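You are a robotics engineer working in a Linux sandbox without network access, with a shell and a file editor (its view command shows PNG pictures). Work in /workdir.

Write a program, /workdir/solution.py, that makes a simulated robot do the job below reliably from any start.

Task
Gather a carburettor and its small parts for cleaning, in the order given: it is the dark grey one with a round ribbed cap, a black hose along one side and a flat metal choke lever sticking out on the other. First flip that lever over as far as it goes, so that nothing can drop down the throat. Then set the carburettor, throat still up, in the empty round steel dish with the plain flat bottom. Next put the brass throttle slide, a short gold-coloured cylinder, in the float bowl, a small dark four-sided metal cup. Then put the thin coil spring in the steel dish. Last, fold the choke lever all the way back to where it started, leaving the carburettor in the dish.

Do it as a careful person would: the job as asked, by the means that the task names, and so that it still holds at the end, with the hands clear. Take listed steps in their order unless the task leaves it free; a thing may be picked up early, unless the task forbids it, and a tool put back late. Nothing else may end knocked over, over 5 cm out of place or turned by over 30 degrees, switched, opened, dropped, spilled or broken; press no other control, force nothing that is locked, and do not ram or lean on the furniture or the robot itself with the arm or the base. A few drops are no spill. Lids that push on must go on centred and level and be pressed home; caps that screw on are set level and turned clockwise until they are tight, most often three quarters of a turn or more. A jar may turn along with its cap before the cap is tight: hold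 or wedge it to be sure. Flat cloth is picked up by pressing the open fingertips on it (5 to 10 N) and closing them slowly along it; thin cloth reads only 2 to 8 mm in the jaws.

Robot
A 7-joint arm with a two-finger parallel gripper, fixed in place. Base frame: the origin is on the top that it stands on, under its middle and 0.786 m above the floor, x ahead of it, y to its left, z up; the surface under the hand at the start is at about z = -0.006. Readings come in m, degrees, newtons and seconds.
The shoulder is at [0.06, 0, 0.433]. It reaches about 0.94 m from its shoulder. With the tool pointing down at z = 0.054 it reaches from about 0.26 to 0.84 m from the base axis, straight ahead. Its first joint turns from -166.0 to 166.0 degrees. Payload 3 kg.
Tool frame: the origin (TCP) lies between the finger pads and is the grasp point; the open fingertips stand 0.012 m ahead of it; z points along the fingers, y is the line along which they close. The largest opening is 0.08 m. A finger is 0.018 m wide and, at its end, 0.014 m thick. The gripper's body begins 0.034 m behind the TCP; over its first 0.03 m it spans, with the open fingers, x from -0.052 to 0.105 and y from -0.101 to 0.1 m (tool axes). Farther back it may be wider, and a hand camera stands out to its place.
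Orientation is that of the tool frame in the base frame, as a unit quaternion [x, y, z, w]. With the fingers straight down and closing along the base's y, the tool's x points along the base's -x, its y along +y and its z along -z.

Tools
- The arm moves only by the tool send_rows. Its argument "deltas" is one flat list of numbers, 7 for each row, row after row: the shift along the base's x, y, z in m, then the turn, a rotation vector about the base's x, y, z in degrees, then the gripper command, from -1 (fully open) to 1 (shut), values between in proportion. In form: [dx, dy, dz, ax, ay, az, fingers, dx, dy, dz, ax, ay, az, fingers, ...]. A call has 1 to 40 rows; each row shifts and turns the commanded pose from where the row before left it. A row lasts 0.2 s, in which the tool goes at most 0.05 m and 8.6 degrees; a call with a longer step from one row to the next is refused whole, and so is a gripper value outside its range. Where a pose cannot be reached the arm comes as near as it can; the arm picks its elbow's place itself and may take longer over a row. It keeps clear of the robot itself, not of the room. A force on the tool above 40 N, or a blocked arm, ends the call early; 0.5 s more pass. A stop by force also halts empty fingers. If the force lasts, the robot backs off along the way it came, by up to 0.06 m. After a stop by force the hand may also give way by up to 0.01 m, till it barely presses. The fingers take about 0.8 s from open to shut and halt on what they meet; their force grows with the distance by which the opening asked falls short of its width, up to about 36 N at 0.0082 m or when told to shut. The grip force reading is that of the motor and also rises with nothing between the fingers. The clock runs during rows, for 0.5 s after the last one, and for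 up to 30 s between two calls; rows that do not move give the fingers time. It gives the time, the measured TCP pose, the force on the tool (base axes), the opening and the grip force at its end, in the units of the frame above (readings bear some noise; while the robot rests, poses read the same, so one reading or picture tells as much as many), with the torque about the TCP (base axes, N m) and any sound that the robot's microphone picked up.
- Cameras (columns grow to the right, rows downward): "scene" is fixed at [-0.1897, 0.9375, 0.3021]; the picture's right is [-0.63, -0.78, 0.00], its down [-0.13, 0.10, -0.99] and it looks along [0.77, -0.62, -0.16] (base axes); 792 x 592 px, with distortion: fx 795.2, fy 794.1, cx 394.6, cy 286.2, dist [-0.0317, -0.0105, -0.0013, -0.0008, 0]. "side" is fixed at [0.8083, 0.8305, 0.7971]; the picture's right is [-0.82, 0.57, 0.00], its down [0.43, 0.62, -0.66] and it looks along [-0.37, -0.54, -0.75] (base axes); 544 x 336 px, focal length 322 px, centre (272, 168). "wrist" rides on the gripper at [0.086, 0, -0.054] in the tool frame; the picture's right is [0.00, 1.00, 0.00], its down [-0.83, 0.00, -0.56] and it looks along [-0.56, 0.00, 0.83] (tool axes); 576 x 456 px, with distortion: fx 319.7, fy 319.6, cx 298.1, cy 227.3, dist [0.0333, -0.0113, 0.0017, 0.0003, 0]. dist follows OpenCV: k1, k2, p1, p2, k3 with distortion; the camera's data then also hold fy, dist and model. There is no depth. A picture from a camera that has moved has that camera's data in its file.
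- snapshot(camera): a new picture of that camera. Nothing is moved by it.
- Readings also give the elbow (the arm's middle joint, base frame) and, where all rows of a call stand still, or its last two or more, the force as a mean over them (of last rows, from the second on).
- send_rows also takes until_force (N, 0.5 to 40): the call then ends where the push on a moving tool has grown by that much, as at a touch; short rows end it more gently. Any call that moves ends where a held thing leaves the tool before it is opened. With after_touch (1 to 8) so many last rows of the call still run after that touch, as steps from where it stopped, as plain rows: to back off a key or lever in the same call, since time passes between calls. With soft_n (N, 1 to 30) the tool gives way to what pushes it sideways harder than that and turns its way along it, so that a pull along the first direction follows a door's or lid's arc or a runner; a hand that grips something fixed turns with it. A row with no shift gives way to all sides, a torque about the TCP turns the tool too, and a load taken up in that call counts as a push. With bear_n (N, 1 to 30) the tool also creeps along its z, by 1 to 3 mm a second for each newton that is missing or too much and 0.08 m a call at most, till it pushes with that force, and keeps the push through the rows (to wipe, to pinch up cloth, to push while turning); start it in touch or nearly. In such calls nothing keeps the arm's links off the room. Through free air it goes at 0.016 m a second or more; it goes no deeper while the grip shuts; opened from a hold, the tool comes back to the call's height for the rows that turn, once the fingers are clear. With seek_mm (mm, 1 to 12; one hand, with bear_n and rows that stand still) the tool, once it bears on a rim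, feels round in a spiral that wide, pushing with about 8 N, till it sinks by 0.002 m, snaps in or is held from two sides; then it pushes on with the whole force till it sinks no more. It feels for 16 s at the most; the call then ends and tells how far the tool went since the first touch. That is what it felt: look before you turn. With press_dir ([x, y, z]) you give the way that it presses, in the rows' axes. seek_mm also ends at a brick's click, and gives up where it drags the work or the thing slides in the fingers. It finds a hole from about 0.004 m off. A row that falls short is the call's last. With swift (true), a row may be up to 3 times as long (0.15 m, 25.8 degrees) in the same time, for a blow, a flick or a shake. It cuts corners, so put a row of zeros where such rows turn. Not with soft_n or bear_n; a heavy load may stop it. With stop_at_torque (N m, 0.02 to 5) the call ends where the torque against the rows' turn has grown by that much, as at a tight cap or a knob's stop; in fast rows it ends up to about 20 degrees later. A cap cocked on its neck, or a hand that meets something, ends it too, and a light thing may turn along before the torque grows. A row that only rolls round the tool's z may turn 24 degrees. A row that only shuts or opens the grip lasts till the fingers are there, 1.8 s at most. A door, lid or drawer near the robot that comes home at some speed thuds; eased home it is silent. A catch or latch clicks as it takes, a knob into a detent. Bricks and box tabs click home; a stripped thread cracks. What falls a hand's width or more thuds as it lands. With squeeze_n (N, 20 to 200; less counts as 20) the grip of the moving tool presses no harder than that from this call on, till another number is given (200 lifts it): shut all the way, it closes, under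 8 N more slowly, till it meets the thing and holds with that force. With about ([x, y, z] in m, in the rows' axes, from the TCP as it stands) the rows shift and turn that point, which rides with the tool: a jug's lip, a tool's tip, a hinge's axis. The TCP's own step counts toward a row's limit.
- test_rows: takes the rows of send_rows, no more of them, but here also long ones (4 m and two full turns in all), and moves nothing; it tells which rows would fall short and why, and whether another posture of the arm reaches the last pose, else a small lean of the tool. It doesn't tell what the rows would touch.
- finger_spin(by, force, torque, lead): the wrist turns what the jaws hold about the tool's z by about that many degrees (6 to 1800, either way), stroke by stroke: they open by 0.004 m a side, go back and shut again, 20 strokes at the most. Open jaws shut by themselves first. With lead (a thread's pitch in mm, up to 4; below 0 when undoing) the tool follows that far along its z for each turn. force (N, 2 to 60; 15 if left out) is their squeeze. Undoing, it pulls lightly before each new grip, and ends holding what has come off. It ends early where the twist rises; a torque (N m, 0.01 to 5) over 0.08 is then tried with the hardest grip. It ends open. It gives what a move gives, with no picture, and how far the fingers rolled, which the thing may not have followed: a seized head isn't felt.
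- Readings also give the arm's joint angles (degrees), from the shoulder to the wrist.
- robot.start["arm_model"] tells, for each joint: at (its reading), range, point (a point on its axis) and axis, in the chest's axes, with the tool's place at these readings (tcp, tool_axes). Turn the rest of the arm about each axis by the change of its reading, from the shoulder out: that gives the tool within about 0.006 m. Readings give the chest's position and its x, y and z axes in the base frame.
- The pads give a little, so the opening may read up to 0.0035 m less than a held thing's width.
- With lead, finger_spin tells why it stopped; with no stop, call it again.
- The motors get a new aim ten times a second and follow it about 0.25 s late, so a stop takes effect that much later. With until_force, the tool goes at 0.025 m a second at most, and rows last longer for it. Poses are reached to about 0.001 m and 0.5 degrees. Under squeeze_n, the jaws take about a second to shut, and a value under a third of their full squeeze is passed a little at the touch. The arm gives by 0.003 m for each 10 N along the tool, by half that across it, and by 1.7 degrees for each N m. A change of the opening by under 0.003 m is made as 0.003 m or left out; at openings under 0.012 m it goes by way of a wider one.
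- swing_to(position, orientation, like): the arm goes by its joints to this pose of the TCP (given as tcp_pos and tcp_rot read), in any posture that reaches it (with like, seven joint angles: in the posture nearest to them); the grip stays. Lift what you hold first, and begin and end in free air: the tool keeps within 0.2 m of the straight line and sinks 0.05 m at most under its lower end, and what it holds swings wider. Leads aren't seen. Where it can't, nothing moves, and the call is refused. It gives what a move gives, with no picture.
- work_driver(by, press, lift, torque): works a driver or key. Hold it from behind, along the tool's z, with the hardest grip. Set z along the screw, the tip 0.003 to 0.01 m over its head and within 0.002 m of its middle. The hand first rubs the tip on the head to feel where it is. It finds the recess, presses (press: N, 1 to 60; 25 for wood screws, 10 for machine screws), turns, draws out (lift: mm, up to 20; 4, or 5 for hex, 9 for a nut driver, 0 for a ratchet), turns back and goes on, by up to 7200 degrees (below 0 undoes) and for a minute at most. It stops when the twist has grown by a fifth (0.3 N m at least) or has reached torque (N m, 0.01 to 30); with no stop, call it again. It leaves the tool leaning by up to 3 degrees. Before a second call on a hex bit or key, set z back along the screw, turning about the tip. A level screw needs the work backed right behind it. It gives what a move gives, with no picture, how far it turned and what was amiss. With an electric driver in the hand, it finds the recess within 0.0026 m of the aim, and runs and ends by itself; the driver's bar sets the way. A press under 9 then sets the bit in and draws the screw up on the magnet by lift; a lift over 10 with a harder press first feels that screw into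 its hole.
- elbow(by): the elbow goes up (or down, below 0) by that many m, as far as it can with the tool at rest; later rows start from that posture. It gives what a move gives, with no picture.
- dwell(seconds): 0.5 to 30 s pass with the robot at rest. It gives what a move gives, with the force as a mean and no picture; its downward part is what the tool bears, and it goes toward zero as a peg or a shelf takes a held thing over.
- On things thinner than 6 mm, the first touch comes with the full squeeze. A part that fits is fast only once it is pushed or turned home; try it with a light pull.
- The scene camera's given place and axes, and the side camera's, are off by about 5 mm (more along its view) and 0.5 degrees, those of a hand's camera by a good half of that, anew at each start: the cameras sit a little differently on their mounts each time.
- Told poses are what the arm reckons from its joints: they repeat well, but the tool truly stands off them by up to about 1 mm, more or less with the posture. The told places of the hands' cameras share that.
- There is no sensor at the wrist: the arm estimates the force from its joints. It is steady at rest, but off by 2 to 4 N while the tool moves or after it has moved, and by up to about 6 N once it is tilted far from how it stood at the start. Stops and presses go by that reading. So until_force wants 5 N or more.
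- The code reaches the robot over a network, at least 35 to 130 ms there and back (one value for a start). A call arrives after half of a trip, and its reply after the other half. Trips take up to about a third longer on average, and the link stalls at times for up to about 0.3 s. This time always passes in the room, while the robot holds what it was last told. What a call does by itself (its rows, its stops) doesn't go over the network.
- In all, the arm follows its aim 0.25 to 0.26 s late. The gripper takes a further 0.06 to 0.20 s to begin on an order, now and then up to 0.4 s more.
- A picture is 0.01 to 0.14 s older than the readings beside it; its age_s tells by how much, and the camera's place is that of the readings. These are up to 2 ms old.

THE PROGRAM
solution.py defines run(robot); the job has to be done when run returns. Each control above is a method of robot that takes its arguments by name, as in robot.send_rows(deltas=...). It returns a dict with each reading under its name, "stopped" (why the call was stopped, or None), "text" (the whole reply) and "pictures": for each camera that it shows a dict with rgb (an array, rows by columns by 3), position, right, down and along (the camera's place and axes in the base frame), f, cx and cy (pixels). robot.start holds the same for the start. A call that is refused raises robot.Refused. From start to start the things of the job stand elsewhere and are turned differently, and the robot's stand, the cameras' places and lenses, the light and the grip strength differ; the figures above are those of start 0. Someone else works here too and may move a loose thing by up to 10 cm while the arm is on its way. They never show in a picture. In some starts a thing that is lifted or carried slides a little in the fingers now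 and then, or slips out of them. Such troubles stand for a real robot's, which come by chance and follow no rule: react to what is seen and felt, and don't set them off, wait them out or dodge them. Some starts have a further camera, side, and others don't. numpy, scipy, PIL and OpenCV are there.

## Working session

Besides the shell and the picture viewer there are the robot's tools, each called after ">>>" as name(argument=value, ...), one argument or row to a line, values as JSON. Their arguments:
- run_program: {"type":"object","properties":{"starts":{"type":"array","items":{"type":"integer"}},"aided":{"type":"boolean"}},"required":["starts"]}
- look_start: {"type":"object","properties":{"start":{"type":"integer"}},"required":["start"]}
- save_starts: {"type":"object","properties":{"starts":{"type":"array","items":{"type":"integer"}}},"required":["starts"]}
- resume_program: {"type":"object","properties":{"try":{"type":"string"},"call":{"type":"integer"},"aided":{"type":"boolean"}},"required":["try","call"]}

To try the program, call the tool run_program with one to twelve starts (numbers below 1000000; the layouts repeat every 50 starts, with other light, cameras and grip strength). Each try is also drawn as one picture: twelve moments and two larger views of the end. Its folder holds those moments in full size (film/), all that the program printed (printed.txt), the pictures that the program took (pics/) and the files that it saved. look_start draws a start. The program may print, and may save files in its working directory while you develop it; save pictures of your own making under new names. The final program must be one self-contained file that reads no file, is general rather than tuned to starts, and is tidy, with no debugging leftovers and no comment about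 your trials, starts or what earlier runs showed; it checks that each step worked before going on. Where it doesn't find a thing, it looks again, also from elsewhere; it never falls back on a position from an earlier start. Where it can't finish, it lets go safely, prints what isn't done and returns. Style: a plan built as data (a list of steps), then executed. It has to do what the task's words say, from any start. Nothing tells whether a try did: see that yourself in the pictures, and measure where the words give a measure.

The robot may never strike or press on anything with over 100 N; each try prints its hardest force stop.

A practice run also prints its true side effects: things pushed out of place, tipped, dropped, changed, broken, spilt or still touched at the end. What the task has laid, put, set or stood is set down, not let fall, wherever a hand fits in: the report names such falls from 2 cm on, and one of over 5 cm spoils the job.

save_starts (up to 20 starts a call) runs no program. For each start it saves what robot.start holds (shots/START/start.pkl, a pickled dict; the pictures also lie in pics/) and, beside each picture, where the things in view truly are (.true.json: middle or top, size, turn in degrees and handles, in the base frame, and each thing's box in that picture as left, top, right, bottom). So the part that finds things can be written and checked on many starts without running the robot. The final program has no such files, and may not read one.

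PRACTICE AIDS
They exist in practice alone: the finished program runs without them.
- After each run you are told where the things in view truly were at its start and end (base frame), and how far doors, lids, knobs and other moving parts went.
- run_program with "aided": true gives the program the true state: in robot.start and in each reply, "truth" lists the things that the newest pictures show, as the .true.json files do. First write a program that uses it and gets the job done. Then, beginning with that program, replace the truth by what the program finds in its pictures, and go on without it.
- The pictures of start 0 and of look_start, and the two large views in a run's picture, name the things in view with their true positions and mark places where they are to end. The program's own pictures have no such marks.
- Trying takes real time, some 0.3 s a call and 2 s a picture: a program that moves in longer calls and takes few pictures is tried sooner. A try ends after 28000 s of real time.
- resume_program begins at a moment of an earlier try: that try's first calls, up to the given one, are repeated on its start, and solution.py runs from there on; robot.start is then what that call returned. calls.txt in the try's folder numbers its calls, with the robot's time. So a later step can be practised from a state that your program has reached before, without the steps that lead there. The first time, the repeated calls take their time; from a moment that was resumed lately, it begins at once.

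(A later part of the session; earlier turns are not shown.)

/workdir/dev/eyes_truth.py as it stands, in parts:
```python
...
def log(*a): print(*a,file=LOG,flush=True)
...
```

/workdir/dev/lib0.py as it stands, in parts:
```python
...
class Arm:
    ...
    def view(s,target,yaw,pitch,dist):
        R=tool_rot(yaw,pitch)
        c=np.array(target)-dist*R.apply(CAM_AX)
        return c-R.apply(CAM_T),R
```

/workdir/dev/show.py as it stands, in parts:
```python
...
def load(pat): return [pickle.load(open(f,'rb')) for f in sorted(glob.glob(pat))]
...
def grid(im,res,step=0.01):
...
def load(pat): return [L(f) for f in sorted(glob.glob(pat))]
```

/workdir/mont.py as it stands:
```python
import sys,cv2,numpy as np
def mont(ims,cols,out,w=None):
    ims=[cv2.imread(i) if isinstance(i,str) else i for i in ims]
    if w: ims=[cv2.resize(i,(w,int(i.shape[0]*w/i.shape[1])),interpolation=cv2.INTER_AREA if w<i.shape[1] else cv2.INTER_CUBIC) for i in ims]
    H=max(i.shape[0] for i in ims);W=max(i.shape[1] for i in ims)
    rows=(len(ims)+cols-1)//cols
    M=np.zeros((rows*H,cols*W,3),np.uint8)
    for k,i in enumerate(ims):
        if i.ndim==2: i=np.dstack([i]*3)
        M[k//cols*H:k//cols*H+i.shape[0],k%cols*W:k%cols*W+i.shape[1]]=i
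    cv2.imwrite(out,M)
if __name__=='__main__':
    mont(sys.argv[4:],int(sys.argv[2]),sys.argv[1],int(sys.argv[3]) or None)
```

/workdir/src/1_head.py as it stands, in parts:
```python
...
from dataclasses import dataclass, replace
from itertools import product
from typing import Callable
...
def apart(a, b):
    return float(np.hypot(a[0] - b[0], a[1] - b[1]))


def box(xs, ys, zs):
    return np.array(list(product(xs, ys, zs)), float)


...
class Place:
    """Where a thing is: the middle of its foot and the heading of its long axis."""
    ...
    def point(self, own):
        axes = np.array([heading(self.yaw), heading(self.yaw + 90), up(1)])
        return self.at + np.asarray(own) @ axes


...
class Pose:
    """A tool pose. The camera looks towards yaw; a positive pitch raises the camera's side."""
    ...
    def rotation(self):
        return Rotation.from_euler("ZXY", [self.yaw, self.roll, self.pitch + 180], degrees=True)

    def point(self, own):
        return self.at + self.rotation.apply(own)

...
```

View /workdir/v/a.png

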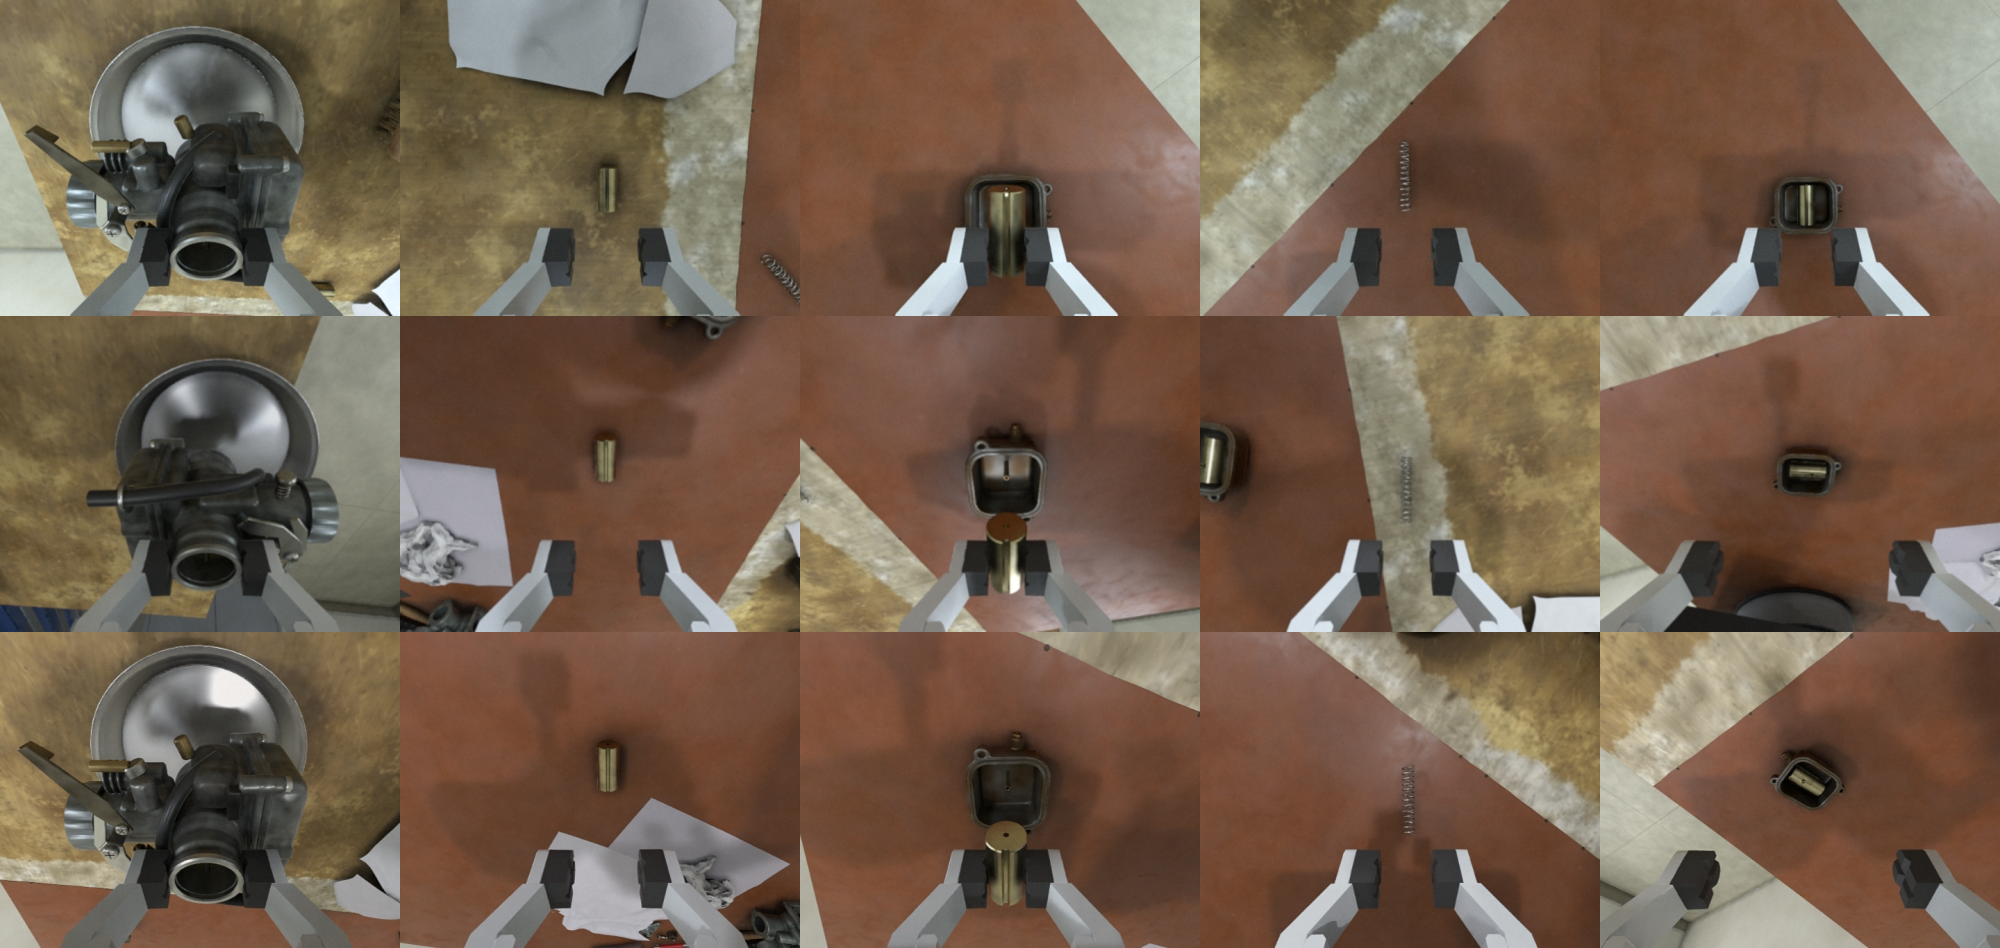

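```bash
cd /workdir && cat > src/3a_view.py <<'E'

# ---------------------------------------------------------------- pictures

def blur(image, sigma):
    return cv2.GaussianBlur(image, (0, 0), sigma)


@dataclass(frozen=True)
class View:
    """A picture of the hand camera. `mount` shifts and turns the camera from its told place."""
    picture: dict
    clear: np.ndarray        # 1 where neither the fingers nor their load hide the scene
    mount: np.ndarray

    @property
    def told_axes(self):
        return np.array([self.picture[axis] for axis in ("right", "down", "along")])

    @property
    def axes(self):
        return Rotation.from_rotvec(self.mount[3:]).as_matrix() @ self.told_axes

    @property
    def at(self):
        return self.picture["position"] + self.mount[:3] @ self.told_axes

    @property
    def lens(self):
        fx, cx, cy = (self.picture[key] for key in ("f", "cx", "cy"))
        matrix = np.array([[fx, 0, cx], [0, self.picture.get("fy", fx), cy], [0, 0, 1]])
        return matrix, np.array(self.picture.get("dist", np.zeros(5)), float)

    def pixels(self, points):
        matrix, (k1, k2, p1, p2, k3) = self.lens
        seen = (points - self.at) @ self.axes.T
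        x, y = np.moveaxis(np.clip(seen[..., :2] / np.maximum(seen[..., 2:], 1e-6), -3, 3), -1, 0)
        r2 = np.minimum(x * x + y * y, 2.0)
        scale = 1 + r2 * (k1 + r2 * (k2 + r2 * k3)) + 2 * p1 * y + 2 * p2 * x
        return np.stack([x * scale + p2 * r2, y * scale + p1 * r2], -1) * matrix.diagonal()[:2] + matrix[:2, 2]

    def points(self, pixels, z):
        """Where the pixels' rays meet the level plane at height z."""
        flat = cv2.undistortPoints(np.reshape(pixels, (-1, 1, 2)), *self.lens)[:, 0]
        rays = np.column_stack([flat, np.ones(len(flat))]) @ self.axes
        return self.at + rays * (z - self.at[2]) / rays[:, 2:]

    def sample(self, points):
        """The colours at a grid of points, and which of the points can be seen."""
        pixels = self.pixels(points).astype(np.float32)
        colours = cv2.remap(self.picture["rgb"], pixels, None, cv2.INTER_LINEAR, borderMode=cv2.BORDER_REPLICATE)
        return colours.astype(np.float32), cv2.remap(self.clear, pixels, None, cv2.INTER_NEAREST)

    def plan(self, middle, cells, cell):
        """The level plane through `middle` as if seen from above: columns along x, rows along y."""
        x, y = np.meshgrid(*2 * [cell * np.arange(-cells, cells + 1)])
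        return self.sample(middle + np.dstack([x, y, 0 * x]))


def shared_marks(first, second, middle):
    """Pixels of the two views that show the same marks of the bench round `middle`."""
    cells, cell, half, play = 190, 0.001, 16, 26
    (a, a_clear), (b, b_clear) = (view.plan(middle, cells, cell) for view in (first, second))
    a, b = (blur(grey, 1.2) - blur(grey, 6) for grey in (np.log(a.mean(2) + 10), np.log(b.mean(2) + 10)))
    pairs = []
    for row, column in product(range(half + play, 2 * cells - half - play, 20), repeat=2):
        patch, window = (np.s_[row - n:row + n + 1, column - n:column + n + 1] for n in (half, half + play))
        if not (a_clear[patch].all() and b_clear[patch].all()):
            continue
        likeness = cv2.matchTemplate(b[window], a[patch], cv2.TM_CCOEFF_NORMED)
        _, best, _, where = cv2.minMaxLoc(cv2.resize(likeness, None, fx=5, fy=5, interpolation=cv2.INTER_CUBIC))
        if best > 0.7:
            mark = middle + cell * np.array([column - cells, row - cells, 0])
            shift = cell * np.append((np.array(where) - 2) / 5 - play, 0)
            pairs.append([first.pixels(mark), second.pixels(mark + shift)])
    return np.reshape(pairs, (-1, 2, 2))


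def calibrate(views, middle):
    """The camera's mount and the bench's height that make the views agree on the bench's marks."""
    matches = [(a, b, shared_marks(a, b, middle)) for a, b in combinations(views, 2)]
    matches = [match for match in matches if len(match[2])]
    spread = np.array([0.003] * 3 + [0.005] * 3 + [0.005])

    def misfit(terms):
        mount, bench = terms[:6] * spread[:6], middle[2] + terms[6] * spread[6]
        gaps = [replace(a, mount=mount).points(pairs[:, 0], bench) - replace(b, mount=mount).points(pairs[:, 1], bench)
                for a, b, pairs in matches]
        return np.concatenate([gap[:, :2].ravel() / 0.0006 for gap in gaps] + [terms / 2])

    terms = np.zeros(7)
    for loss in ("soft_l1", "cauchy"):
        terms = least_squares(misfit, terms, loss=loss, diff_step=1e-3).x
    return terms[:6] * spread[:6], middle[2] + terms[6] * spread[6]
E
sed -i 's/from itertools import product/from itertools import combinations, product/' src/1_head.py
sed -i 's/, diff_step=1e-3//' src/3a_view.py
cat > dev/vis.py <<'E'
import sys,os,time; sys.path.insert(0,'/workdir/dev'); os.chdir('/workdir')
from show import *
for f in ['1_head','2_arm','3a_view','3b_models']:
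    if os.path.exists(f'src/{f}.py'): exec(compile(open(f'src/{f}.py').read(),f'src/{f}.py','exec'))
E
python3 - <<'E'
import sys; sys.path.insert(0,'/workdir/dev')
from vis import *
import vis
for r in sorted(glob.glob('runs/008*')+glob.glob('runs/010*')+['runs/007_start12']):
    ds=load(r+'/s*calib.pkl'); t=ds[0]['T']['lever-choke carburettor']
    def V(d):
        m=np.ones((456,576),np.uint8); m[315:,:180]=0; m[315:,400:]=0
        return View(d['pic'],m,np.zeros(6))
    mid=np.array(t['centre'][:2]+[-0.005]); t0=time.time()
    vs=[V(d) for d in ds]
    m,b=calibrate(vs,mid); dt=time.time()-t0
    out=f"{r[5:]} n={[len(shared_marks(a,c,mid)) for a,c in combinations(vs,2)]} {np.round(m[:3]*1e3,1)} {np.round(np.degrees(m[3:]),2)} db {1e3*(b-t['foot_top_z'][0]):.1f} {dt:.1f}s"
    if '010' in r:
        sv=sorted([V(d) for d in load(r+'/s*survey.pkl')],key=lambda v:np.linalg.norm(v.pixels(mid)-[288,228]))[:1]
        m,b=calibrate(vs+sv,mid); out+=f" | {np.round(m[:3]*1e3,1)} {np.round(np.degrees(m[3:]),2)} db {1e3*(b-t['foot_top_z'][0]):.1f}"
    print(out)
print(ds[0]['pic']['right'],ds[0]['pic']['position'],ds[0]['pic']['age_s'])
E
```

```text
007_start12 n=[81, 86, 90] [  2.4 111.1  54.4] [-0.12 -0.34 -0.05] db 245.8 0.2s
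008_start11 n=[103, 93, 99] [-5.3 -3.2 25.9] [ 0.16 -1.85  3.08] db -1.3 0.3s
008_start20 n=[74, 86, 67] [  1.2 197.4 -70.2] [-0.32 -0.22 -0.  ] db 400.6 0.2s
008_start32 n=[103, 88, 102] [  1.6 -45.6 286.4] [-0.43 29.32 -0.15] db -30.9 0.2s
008_start5 n=[100, 91, 86] [   2.2  229.2 -116. ] [-0.04  0.1   0.01] db 456.2 0.2s
010_start0 n=[93, 82, 89] [  1.6 124.6  39. ] [-0.03  0.18  0.02] db 269.9 0.2s | [ 1.3 -1.7 -2.5] [ 0.31 -0.32  0.2 ] db -1.5
010_start16 n=[74, 60, 75] [  1.8  18.6 191.5] [-0.   -0.04 -0.  ] db 83.8 0.2s | [3.1 7.  1.6] [ 0.37  0.14 -0.05] db 8.1
010_start25 n=[79, 76, 69] [  1.9  76.1 108.4] [-25.7   0.   -0. ] db 184.9 0.3s | [ 3.8  3.2 -9.1] [ 0.11 -0.14 -0.02] db 3.8
010_start32 n=[101, 89, 103] [  2.4 -68.9 318.3] [ 0.07 -0.03  0.04] db -71.3 0.2s | [ 0.7  0.5 -0.5] [ 0.02 -0.08  0.  ] db -0.3
[ 0.9095 -0.4157 -0.001 ] [0.3059 0.5396 0.223 ] 0.029
```

```bash
cd /workdir && python3 - <<'E'
s=open('src/3a_view.py').read()
i=s.index('    def misfit(terms):')
s=s[:i]+'''    def misfit(terms, tolerance):
        mount, bench = terms[:6] * spread[:6], middle[2] + terms[6] * spread[6]
        parts = [terms]
        for a, b, pairs in matches:
            gaps = replace(b, mount=mount).pixels(replace(a, mount=mount).points(pairs[:, 0], bench)) - pairs[:, 1]
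            parts.append(np.ravel(gaps / np.hypot(1, np.linalg.norm(gaps, axis=1, keepdims=True) / tolerance)))
        return np.concatenate(parts)

    terms = np.zeros(7)
    for tolerance in (10, 1):
        terms = least_squares(misfit, terms, args=(tolerance,)).x
    return terms[:6] * spread[:6], middle[2] + terms[6] * spread[6]
'''
open('src/3a_view.py','w').write(s)
E
cat > dev/cal.py <<'E'
import sys; sys.path.insert(0,'/workdir/dev')
from vis import *
CAL={}
for r in sorted(glob.glob('runs/008*')+glob.glob('runs/010*')+['runs/007_start12']):
    ds=load(r+'/s*calib.pkl'); t=ds[0]['T']['lever-choke carburettor']
    def V(d):
        m=np.ones((456,576),np.uint8); m[315:,:180]=0; m[315:,400:]=0
        return View(d['pic'],m,np.zeros(6))
    mid=np.array(t['centre'][:2]+[-0.005]); t0=time.time()
    vs=[V(d) for d in ds]; out=r[5:]
    sv=sorted([V(d) for d in load(r+'/s*survey.pkl')],key=lambda v:np.linalg.norm(v.pixels(mid)-[288,228]))
    for k in (0,1,3):
        m,b=calibrate(vs+sv[:k],mid); out+=f" | {np.round(m[:3]*1e3,1)} {np.round(np.degrees(m[3:]),2)} {1e3*(b-t['foot_top_z'][0]):.1f}"
    print(out); CAL[r]=(m,b)
pickle.dump(CAL,open('dev/cal.pkl','wb'))
E
python3 dev/cal.py
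```

```text
007_start12 | [ 3.3 -2.  -0.5] [-0.01  0.24  0.29] 1.1 | [ 4.  -4.3 -3.7] [0.11 0.37 0.25] -2.9 | [ 4.  -4.6 -3. ] [0.14 0.36 0.44] -3.3
008_start11 | [1.7 0.7 0.1] [0.18 0.18 0.14] 1.8 | [ 1.6 -0.7 -2.6] [0.14 0.16 0.15] -2.1 | [ 1.5  0.4 -4.2] [0.13 0.14 0.15] -0.1
008_start20 | [ 2.2 -0.3 -0.5] [ 0.47 -0.2  -0.03] 0.8 | [2.3 1.1 1.8] [ 0.46 -0.16 -0.11] 4.0 | [ 2.5 -0.6  4.1] [ 0.49 -0.15 -0.03] 1.4
008_start32 | [ 1.1 -0.5 -0.3] [ 0.12 -0.03 -0.03] -1.6 | [ 0.7 -0.3  0.2] [ 0.04 -0.14  0.13] -1.8 | [ 0.9 -1.1  1.4] [ 0.03 -0.12  0.23] -3.4
008_start5 | [2.4 0.  0.2] [ 0.01 -0.13 -0.12] 3.4 | [ 2.6 -0.8 -1.4] [-0.06 -0.06 -0.24] 0.7 | [ 2.  -1.8  1. ] [-0.1  -0.21 -0.06] -1.2
010_start0 | [ 2.  -0.4 -0.7] [ 0.29 -0.15 -0.09] 1.3 | [ 1.3 -1.6 -2.3] [ 0.29 -0.33  0.17] -1.4 | [ 1.7 -1.7 -2.6] [ 0.33 -0.21 -0.01] -1.4
010_start16 | [2.1 3.1 0.6] [ 0.25 -0.06  0.02] -1.9 | [2.9 4.5 1.1] [ 0.37  0.09 -0.06] 2.6 | [2.5 2.3 2.2] [ 0.57  0.01 -0.15] 0.4
010_start25 | [ 3.6  0.7 -0.6] [ 0.11 -0.18 -0.  ] 0.6 | [ 3.7  0.8 -8.8] [ 0.14 -0.17 -0.01] -0.8 | [ 3.7  0.5 -8.3] [ 0.19 -0.17  0.05] -0.8
010_start32 | [ 1.  -0.3 -0.7] [ 0.01 -0.01  0.03] -2.2 | [ 0.5  0.6 -0.8] [ 0.02 -0.12  0.04] -0.3 | [ 0.4  0.7 -0.5] [-0.02 -0.18  0.2 ] -0.5
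```

```bash
cd /workdir && python3 - <<'E'
import sys; sys.path.insert(0,'/workdir/dev')
from vis import *
ims=[]
for s in (0,5,13):
    d=pickle.load(open(f'shots/{s}/start.pkl','rb')); p=d['pictures']['wrist']
    v=View(p,None,np.zeros(6)); R=Rotation.from_quat(d['tcp_rot'])
    im=cv2.resize(gam(p['rgb'][300:456,:,::-1],0.6),None,fx=3,fy=3,interpolation=cv2.INTER_CUBIC)
    for P in box((-0.009,0.009),(-0.054,-0.04,0.04,0.054),(0.012,-0.006)):
        u=(v.pixels(d['tcp_pos']+R.apply(P))-[0,300]+0.5)*3
        cv2.circle(im,tuple(u.astype(int)),3,(0,0,255) if P[0]>0 else (0,255,0),-1)
    ims.append(im); print(R.inv().apply(p['position']-d['tcp_pos']),d['opening'])
mont(ims,1,'v/a.png')
E
```

```text
[ 0.0864 -0.002  -0.0537] 0.08
[ 0.0863 -0.0017 -0.0537] 0.08
[ 0.08620363 -0.0017276  -0.0537    ] 0.08
```

View /workdir/v/a.png

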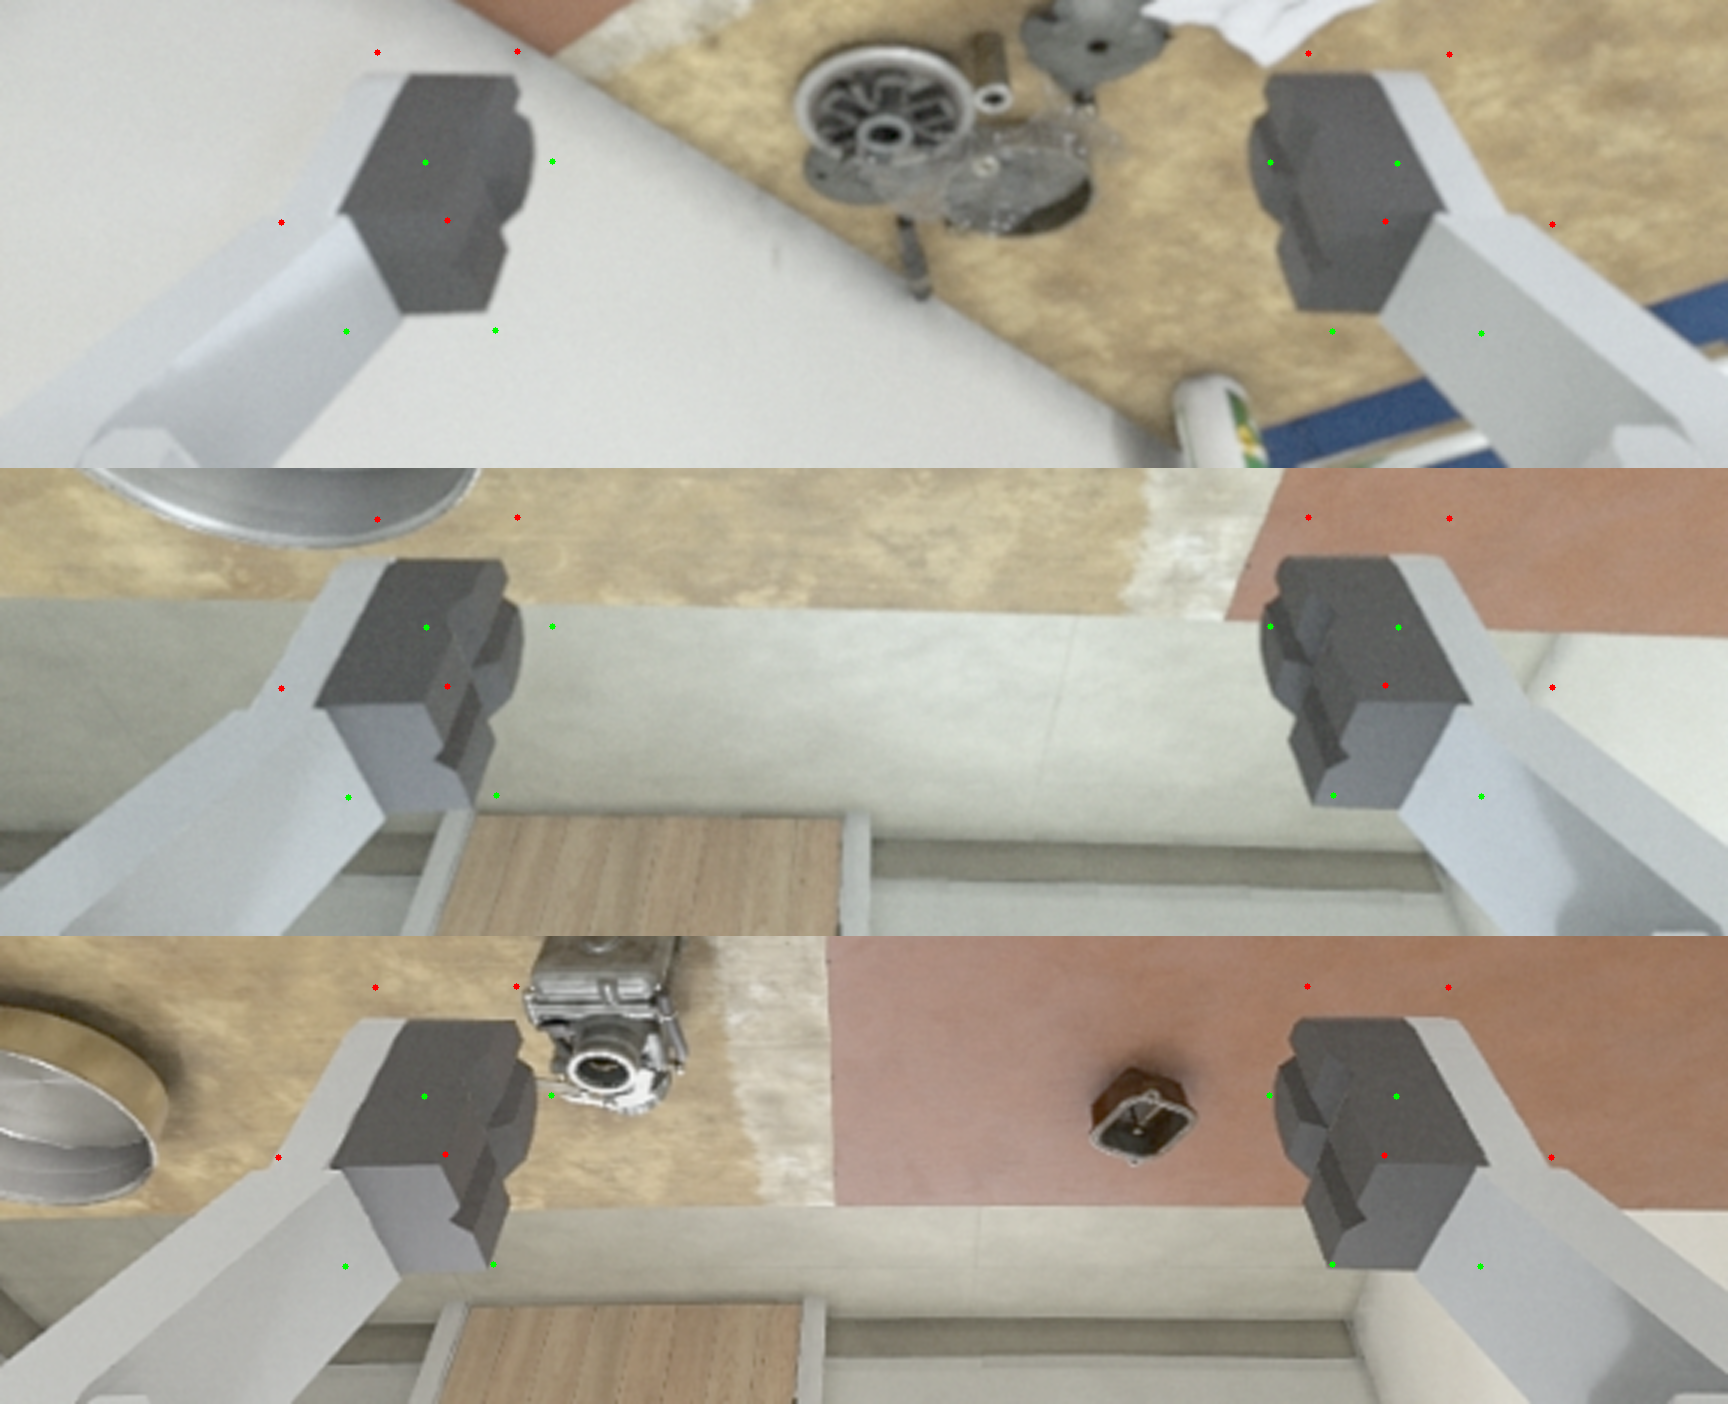

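```bash
cd /workdir && cat > dev/pads.py <<'E'
import sys; sys.path.insert(0,'/workdir/dev')
from vis import *
def pad_edges(opening,yb=0.0102,zt=0.0105,zb=-0.0055,xf=0.0087):
    s=np.linspace(0.1,0.9,10)[:,None]; P=[];N=[]
    for side in(-1,1):
        y0=opening/2; y1=y0+yb
        for a,b,n in (((xf,y1,zb),(xf,y1,zt),(0,1,0)),((xf,y0+0.002,zt),(xf,y1,zt),(0,0,1.4)),((xf,y1-0.0005,zb),(-xf,y1-0.0005,zb),(0,1,0))):
            P.append((np.array(a)*(1-s)+np.array(b)*s)*[1,side,1]); N.append(np.tile(np.array(n)*[1,side,1],(10,1)))
    return np.array(P),np.array(N)
def fit(p,pos,rot,opening,**g):
    R=Rotation.from_quat(rot); P,N=pad_edges(opening,**g)
    W=lambda q:(np.array(pos)+R.apply(q.reshape(-1,3)))
    v=View(p,np.ones((456,576),np.uint8),np.zeros(6))
    def score(shifts,w):
        off=(shifts@v.told_axes)[:,None]
        i,o=(np.log(v.sample(W(P+k*w*N)[None]-off)[0].mean(2)+10) for k in(-1,1))
        return np.tanh(o-i).mean(1)
    best=np.zeros(3)
    for st,w in((0.001,0.001),(0.0002,0.0003)):
        S=best+st*box(*3*[range(-12,13)]); sc=score(S,w); best=S[sc.argmax()]
    return best,sc.max()
if __name__=='__main__':
  D=[pickle.load(open(f'shots/{s}/start.pkl','rb')) for s in range(40)]
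  for g in [{},dict(zb=-0.0045),dict(zb=-0.0065),dict(zt=0.012,zb=-0.004)]:
    r=[fit(d['pictures']['wrist'],d['tcp_pos'],d['tcp_rot'],d['opening'],**g) for d in D]
    M=np.array([x[0] for x in r])*1e3; sc=np.array([x[1] for x in r])
    print(g,M.mean(0).round(2),M.std(0).round(2),sc.mean().round(3),sc.min().round(2))
    if not g:
        for s in (12,11,20,32,5,0,16,25): print(s,M[s].round(1))
E
python3 dev/pads.py
```

```text
{} [ 1.77 -0.33 -2.04] [1.4  2.03 2.76] 0.444 0.35
12 [ 2.8 -2.8 -8. ]
11 [ 1.2 -0.6 -5. ]
20 [ 2.4 -1.2  3. ]
32 [ 0.8  0.6 -2.8]
5 [ 2.2 -2.8 -0.4]
0 [ 2.2 -1.4 -5.2]
16 [2.  2.8 0.4]
25 [ 3.8  0.  -9.2]
{'zb': -0.0045} [ 1.78 -0.52 -1.75] [1.39 2.06 2.83] 0.584 0.44
{'zb': -0.0065} [ 1.77 -0.2  -2.38] [1.52 2.13 2.79] 0.432 0.36
{'zt': 0.012, 'zb': -0.004} [ 1.76 -1.16 -0.82] [1.39 2.04 2.76] 0.444 0.35
```

```bash
cd /workdir && python3 - <<'E'
import sys; sys.path.insert(0,'/workdir/dev')
from pads import *
D=[pickle.load(open(f'shots/{s}/start.pkl','rb')) for s in range(40)]
for g in [dict(zb=-0.0045,yb=0.011),dict(zb=-0.0045,zt=0.01,yb=0.011),dict(zb=-0.0045,zt=0.0095,yb=0.011),dict(zb=-0.005,zt=0.0095,yb=0.011),dict(zb=-0.0045,zt=0.0105,yb=0.0107,xf=0.008),dict(zb=-0.004,zt=0.0105,yb=0.0107,xf=0.008),dict(zb=-0.004,zt=0.011,yb=0.0105,xf=0.0075)]:
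    r=[fit(d['pictures']['wrist'],d['tcp_pos'],d['tcp_rot'],d['opening'],**g) for d in D]
    M=np.array([x[0] for x in r])*1e3; sc=np.array([x[1] for x in r])
    print(g,M.mean(0).round(2),M.std(0).round(2),sc.mean().round(3),sc.min().round(2))
E
```

```text
{'zb': -0.0045, 'yb': 0.011} [ 1.76 -1.02 -3.13] [1.45 2.07 2.86] 0.589 0.46
{'zb': -0.0045, 'zt': 0.01, 'yb': 0.011} [ 1.77 -0.82 -3.1 ] [1.45 2.08 2.87] 0.556 0.43
{'zb': -0.0045, 'zt': 0.0095, 'yb': 0.011} [ 1.78 -0.69 -3.24] [1.45 2.08 2.86] 0.472 0.39
{'zb': -0.005, 'zt': 0.0095, 'yb': 0.011} [ 1.78 -0.55 -3.52] [1.46 2.05 2.86] 0.556 0.43
{'zb': -0.0045, 'zt': 0.0105, 'yb': 0.0107, 'xf': 0.008} [ 1.76 -0.26 -2.2 ] [1.43 2.06 2.86] 0.589 0.45
{'zb': -0.004, 'zt': 0.0105, 'yb': 0.0107, 'xf': 0.008} [ 1.76 -0.36 -1.79] [1.42 2.04 2.83] 0.566 0.44
{'zb': -0.004, 'zt': 0.011, 'yb': 0.0105, 'xf': 0.0075} [ 1.77  0.01 -1.17] [1.42 2.05 2.85] 0.588 0.44
```

```bash
cd /workdir && python3 - <<'E'
s=open('src/3a_view.py').read()
s=s.replace('''    picture: dict
''','''    picture: dict
    tool: Pose
    opening: float
''')
s=s.replace('''def shared_marks(''','''def take_view(picture, tool, opening, mount, load=()):
    """A view with the fingers and their load (solids given by their corners, tool frame) blanked out."""
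    view = View(picture, tool, opening, np.ones(picture["rgb"].shape[:2], np.uint8), mount)
    pad = box((-0.0115, 0.0115), opening / 2 + np.array([-0.002, 0.017]), (-0.006, 0.012))
    arm = np.vstack([pad[::2], pad[::2] + [0, 0.01, -0.03]])
    for solid in (pad, arm, pad * [1, -1, 1], arm * [1, -1, 1], *load):
        cv2.fillConvexPoly(view.clear, cv2.convexHull(view.pixels(tool.point(solid)).astype(np.int32)), 0)
    return view


def pad_corners(view):
    """The corners of the black finger pads, and the pixels at which the view shows them."""
    inner, outer, front, tip, heel = view.opening / 2 + 0.002, view.opening / 2 + 0.01, 0.0075, 0.011, -0.004
    corners = np.array([[front, inner, tip], [front, outer, tip], [front, outer, heel], [-front, outer - 0.0005, heel]])
    border = np.vstack([np.linspace(a, b, 12)[1:-1] for a, b in zip(corners, corners[1:])])
    outward = np.repeat([[0, 0, 1.4], [0, 1, 0], [0, 1, 0]], 10, axis=0)

    def both(points):
        return view.tool.point(np.vstack([points, points * [1, -1, 1]]))

    shift = np.zeros(3)
    for step, reach in ((0.001, 0.001), (0.0002, 0.0003)):
        shifts = shift + step * box(*3 * [range(-12, 13)])
        on, off = (np.log(view.sample(both(border + side * reach * outward) + shifts[:, None])[0].mean(2) + 10)
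                   for side in (-1, 1))
        shift = shifts[np.tanh(off - on).mean(1).argmax()]
    return both(corners), view.pixels(both(corners) + shift)


def shared_marks(''')
s=s.replace('''    """The camera's mount and the bench's height that make the views agree on the bench's marks."""
''','''    """The camera's mount and the bench's height that fit the finger pads and the bench's marks."""
    corners, corner_pixels = pad_corners(views[0])
''')
s=s.replace("parts = [terms]","parts = [terms, 5 * np.ravel(replace(views[0], mount=mount).pixels(corners) - corner_pixels)]")
open('src/3a_view.py','w').write(s)
E
cat >> dev/vis.py <<'E'
NAMES=dict(carb='lever-choke carburettor',dish='steel parts dish',slide='brass throttle slide',bowl='large float bowl',spring='throttle spring')
def tool(d):
    y,r,p=(Rotation.from_quat(d['reading']['tcp_rot'])*Rotation.from_quat([0,1,0,0])).as_euler('ZXY',degrees=True)
    return Pose(np.array(d['reading']['tcp_pos']),y,p,r)
def true_place(d,k):
    t=d['T'].get(NAMES[k])
    if t is None: return None
    return Place(np.array(t['centre'][:2]+[t['centre'][2]-dict(carb=.036,dish=.021,slide=.0085,bowl=.012,spring=.0053)[k]]),t['yaw']-90*(k=='carb'))
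HULL=dict(carb=box((-.058,.066),(-.056,.044),(0,.06)),slide=box((-.021,.021),(-.011,.011),(-.002,.019)),spring=box((-.032,.032),(-.007,.007),(-.001,.012)))
def mkview(d,mount):
    tl=tool(d); ld=[]
    for k in HULL:
        if d['held'] and d['held'].split()[-1]==NAMES[k].split()[-1]: ld=[tl.rotation.inv().apply(true_place(d,k).point(HULL[k])-tl.at)]
    return take_view(d['pic'],tl,d['reading']['opening'],mount,ld)
def calib(r):
    f=r+'/cal.npy'
    if not os.path.exists(f):
        ds=load(r+'/s*calib.pkl'); mid=np.append(true_place(ds[0],'carb').at[:2],-0.005)
        vs=[mkview(d,np.zeros(6)) for d in ds]
        if len(vs)<4: vs+=sorted([mkview(d,np.zeros(6)) for d in load(r+'/s*survey.pkl')],key=lambda v:np.linalg.norm(v.pixels(mid)-[288,228]))[:1]
        m,b=calibrate(vs,mid); np.save(f,np.append(m,b))
        print(r,np.round(m[:3]*1e3,1),np.round(np.degrees(m[3:]),2),round(1e3*(b-ds[0]['T'][NAMES['carb']]['foot_top_z'][0]),1))
    x=np.load(f); return x[:6],x[6]
def RUNS(): return [r for r in sorted(glob.glob('runs/*')) if len(glob.glob(r+'/s*calib.pkl'))>=3 and glob.glob(r+'/s*survey.pkl') and r not in('runs/007_start5','runs/007_start32')]
def dataset(pat='*',runs=None):
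    for r in runs or RUNS():
        m,b=calib(r)
        for f in sorted(glob.glob(f'{r}/s???_{pat}.pkl')):
            d=L(f); d['view']=mkview(d,m); d['bench']=b; yield d
E
python3 - <<'E'
import sys; sys.path.insert(0,'/workdir/dev')
from vis import *
def field(v,pl,h,n,cell):
    x,y=np.meshgrid(*2*[cell*np.arange(-n,n+1)]); c,m=v.sample(pl.point(np.dstack([x,-y,0*x+h])))
    Lg=blur(np.log(c+12),1.0); g=cv2.Sobel(Lg,-1,1,0)/8+1j*cv2.Sobel(Lg,-1,0,1)/8
    E=(g*g).mean(2); A=(abs(g)**2).mean(2)
    return E/(A+0.03**2)*m,c*m[...,None],m
acc={}
for d in dataset():
    if d['held']: continue
    pl=true_place(d,'carb'); v=d['view']
    if np.linalg.norm(v.at-pl.at)>0.36 or d['T']['choke lever']['now']>5 or pl.at[2]>0.004: continue
    for h in (0.072,0.062,0.057,0.052,0.045,0.032):
        E,c,m=field(v,pl,h,150,0.0005); a=acc.setdefault(h,[0,0,0]); a[0]+=E;a[1]+=c;a[2]+=m.astype(float)
ims=[]
for h,(E,c,m) in acc.items():
    E=E/m; hsv=np.dstack([(np.angle(E)%(2*np.pi))/2/np.pi*180,np.full(E.shape,160),np.clip(abs(E)*330,0,255)]).astype(np.uint8)
    ims.append(grid(cv2.resize(cv2.cvtColor(hsv,cv2.COLOR_HSV2BGR),(601,601)),0.00025)[70:560])
print(m.max()); mont(ims,3,'v/a.png')
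E
```

```text
runs/007_start12 [ 3.4 -3.1 -5.7] [ 0.11  0.3  -0.06] -0.8
runs/008_start11 [ 1.7 -0.1 -3.9] [ 0.16  0.21 -0.05] -0.9
runs/008_start20 [ 1.6 -1.6  5.4] [ 0.42 -0.3   0.05] -1.2
runs/008_start32 [ 1.6  0.4 -1.1] [ 0.05  0.06 -0.01] -0.4
runs/008_start5 [ 1.  -1.4  0.5] [-0.13 -0.45  0.16] -0.8
runs/010_start0 [ 1.9 -1.6 -3. ] [ 0.28 -0.2   0.09] -1.6
runs/010_start16 [2.2 2.4 3.3] [ 0.55 -0.04 -0.  ] 0.2
runs/010_start25 [ 3.3  0.4 -8.4] [ 0.15 -0.24  0.05] -1.4
runs/010_start32 [ 0.8  0.3 -0.9] [ 0.06 -0.06  0.02] -0.5
57.0
```

View /workdir/v/a.png

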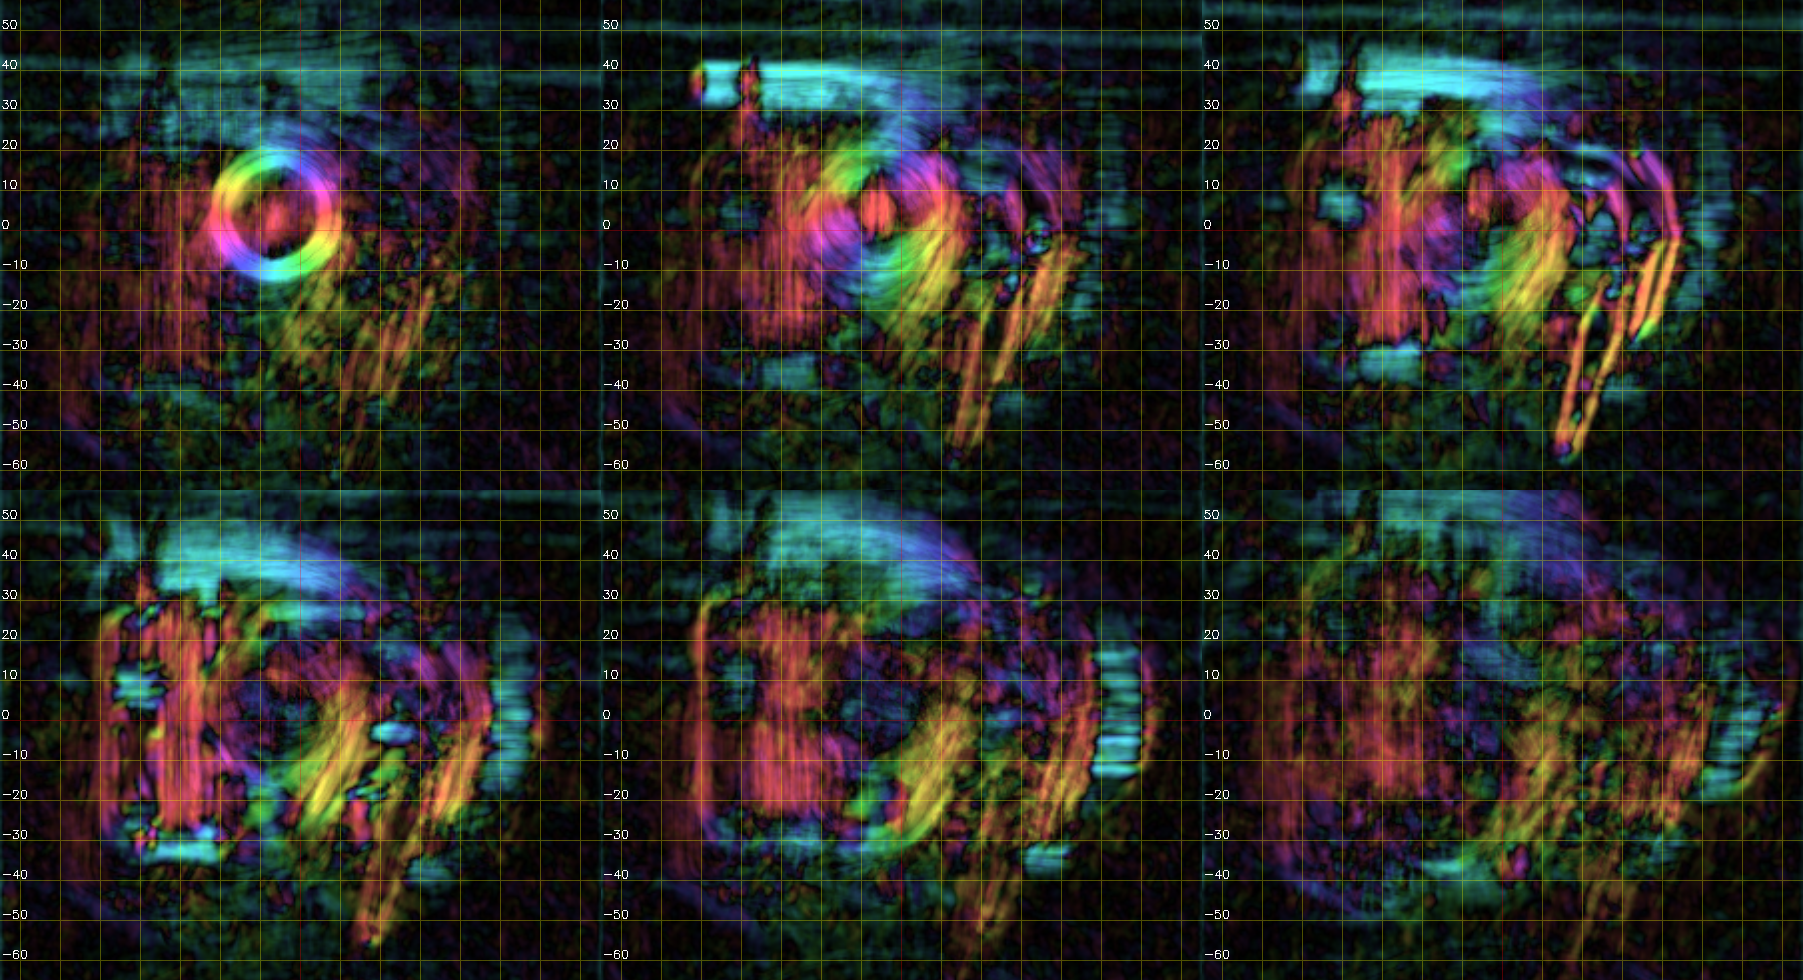

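```bash
cd /workdir && cat > dev/avg.py <<'E'
import sys; sys.path.insert(0,'/workdir/dev')
from vis import *
def field(v,pl,h,n,cell):
    x,y=np.meshgrid(*2*[cell*np.arange(-n,n+1)]); c,m=v.sample(pl.point(np.dstack([x,-y,0*x+h])))
    Lg=blur(np.log(c+12),1.0); g=cv2.Sobel(Lg,-1,1,0)/8+1j*cv2.Sobel(Lg,-1,0,1)/8
    E=(g*g).mean(2); A=(abs(g)**2).mean(2)
    return E/(A+0.03**2)*m,c*m[...,None],m
if __name__=='__main__':
  acc={}; lv={0:[],50:[]}
  for d in dataset():
    if d['held']: continue
    v=d['view']; c=true_place(d,'carb'); a=d['T']['choke lever']['now']
    if 'carb' in d['tag'] and a in lv:
        q=np.array(d['T']['choke lever']['centre'])-c.at; lv[a].append((q[0]+1j*q[1])*np.exp(-1j*np.radians(c.yaw)))
    for k,h in (('carb',0.057),('dish',0.042),('dish',0.014),('bowl',0.024),('slide',0.0085),('spring',0.0053)):
        pl=true_place(d,k)
        if pl is None or np.linalg.norm(v.at-pl.at)>0.36 or (k=='carb')!=(a>49) and k=='carb' or (k=='dish' and c.at[2]>0.004): continue
        if k in('bowl','slide') and apart(true_place(d,'bowl').at,true_place(d,'slide').at)<0.02 or k=='spring' and pl.at[2]>0.004: continue
        E,col,m=field(v,pl,h,160,0.0005 if k in('carb','dish') else 0.00025); x=acc.setdefault((k,h),[0,0,0]); x[0]+=E;x[1]+=col;x[2]+=m.astype(float)
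  ims=[]
  for (k,h),(E,c,m) in sorted(acc.items()):
    E=E/m; big=k in('carb','dish'); hsv=np.dstack([(np.angle(E)%(2*np.pi))/2/np.pi*180,np.full(E.shape,160),np.clip(abs(E)*330,0,255)]).astype(np.uint8)
    im=cv2.cvtColor(hsv,cv2.COLOR_HSV2BGR)
    if k!='carb': im[160:,160:]=gam((c/m[...,None])[160:,160:,::-1])
    ims.append(grid(cv2.resize(im,(641,641)),0.00025 if big else 0.000125))
  mont(ims,3,'v/a.png',560)
  p0,p5=np.mean(lv[0]),np.mean(lv[50]); R=np.exp(1j*np.radians(50)); pv=(p5-R*p0)/(1-R); print(p0,p5,pv,np.degrees(np.angle(p0-pv)),d['T']['choke lever'])
E
python3 dev/avg.py
```

```text
(0.021529993770821522-0.034548959920656784j) (0.03920246182043178-0.0319123250868026j) (0.027539086971598212-0.01428127748629306j) -106.51437653724241 {'name': 'choke lever', 'centre': [0.501, 0.041, 0.064], 'handles': [[0.497, 0.025, 0.062]], 'moves': 'turns', 'axis': [0.0, 0.0, 1.0], 'pivot': [0.505, 0.062, 0.063], 'now': 0.0, 'shut_open': [0.0, 50.0]}
```

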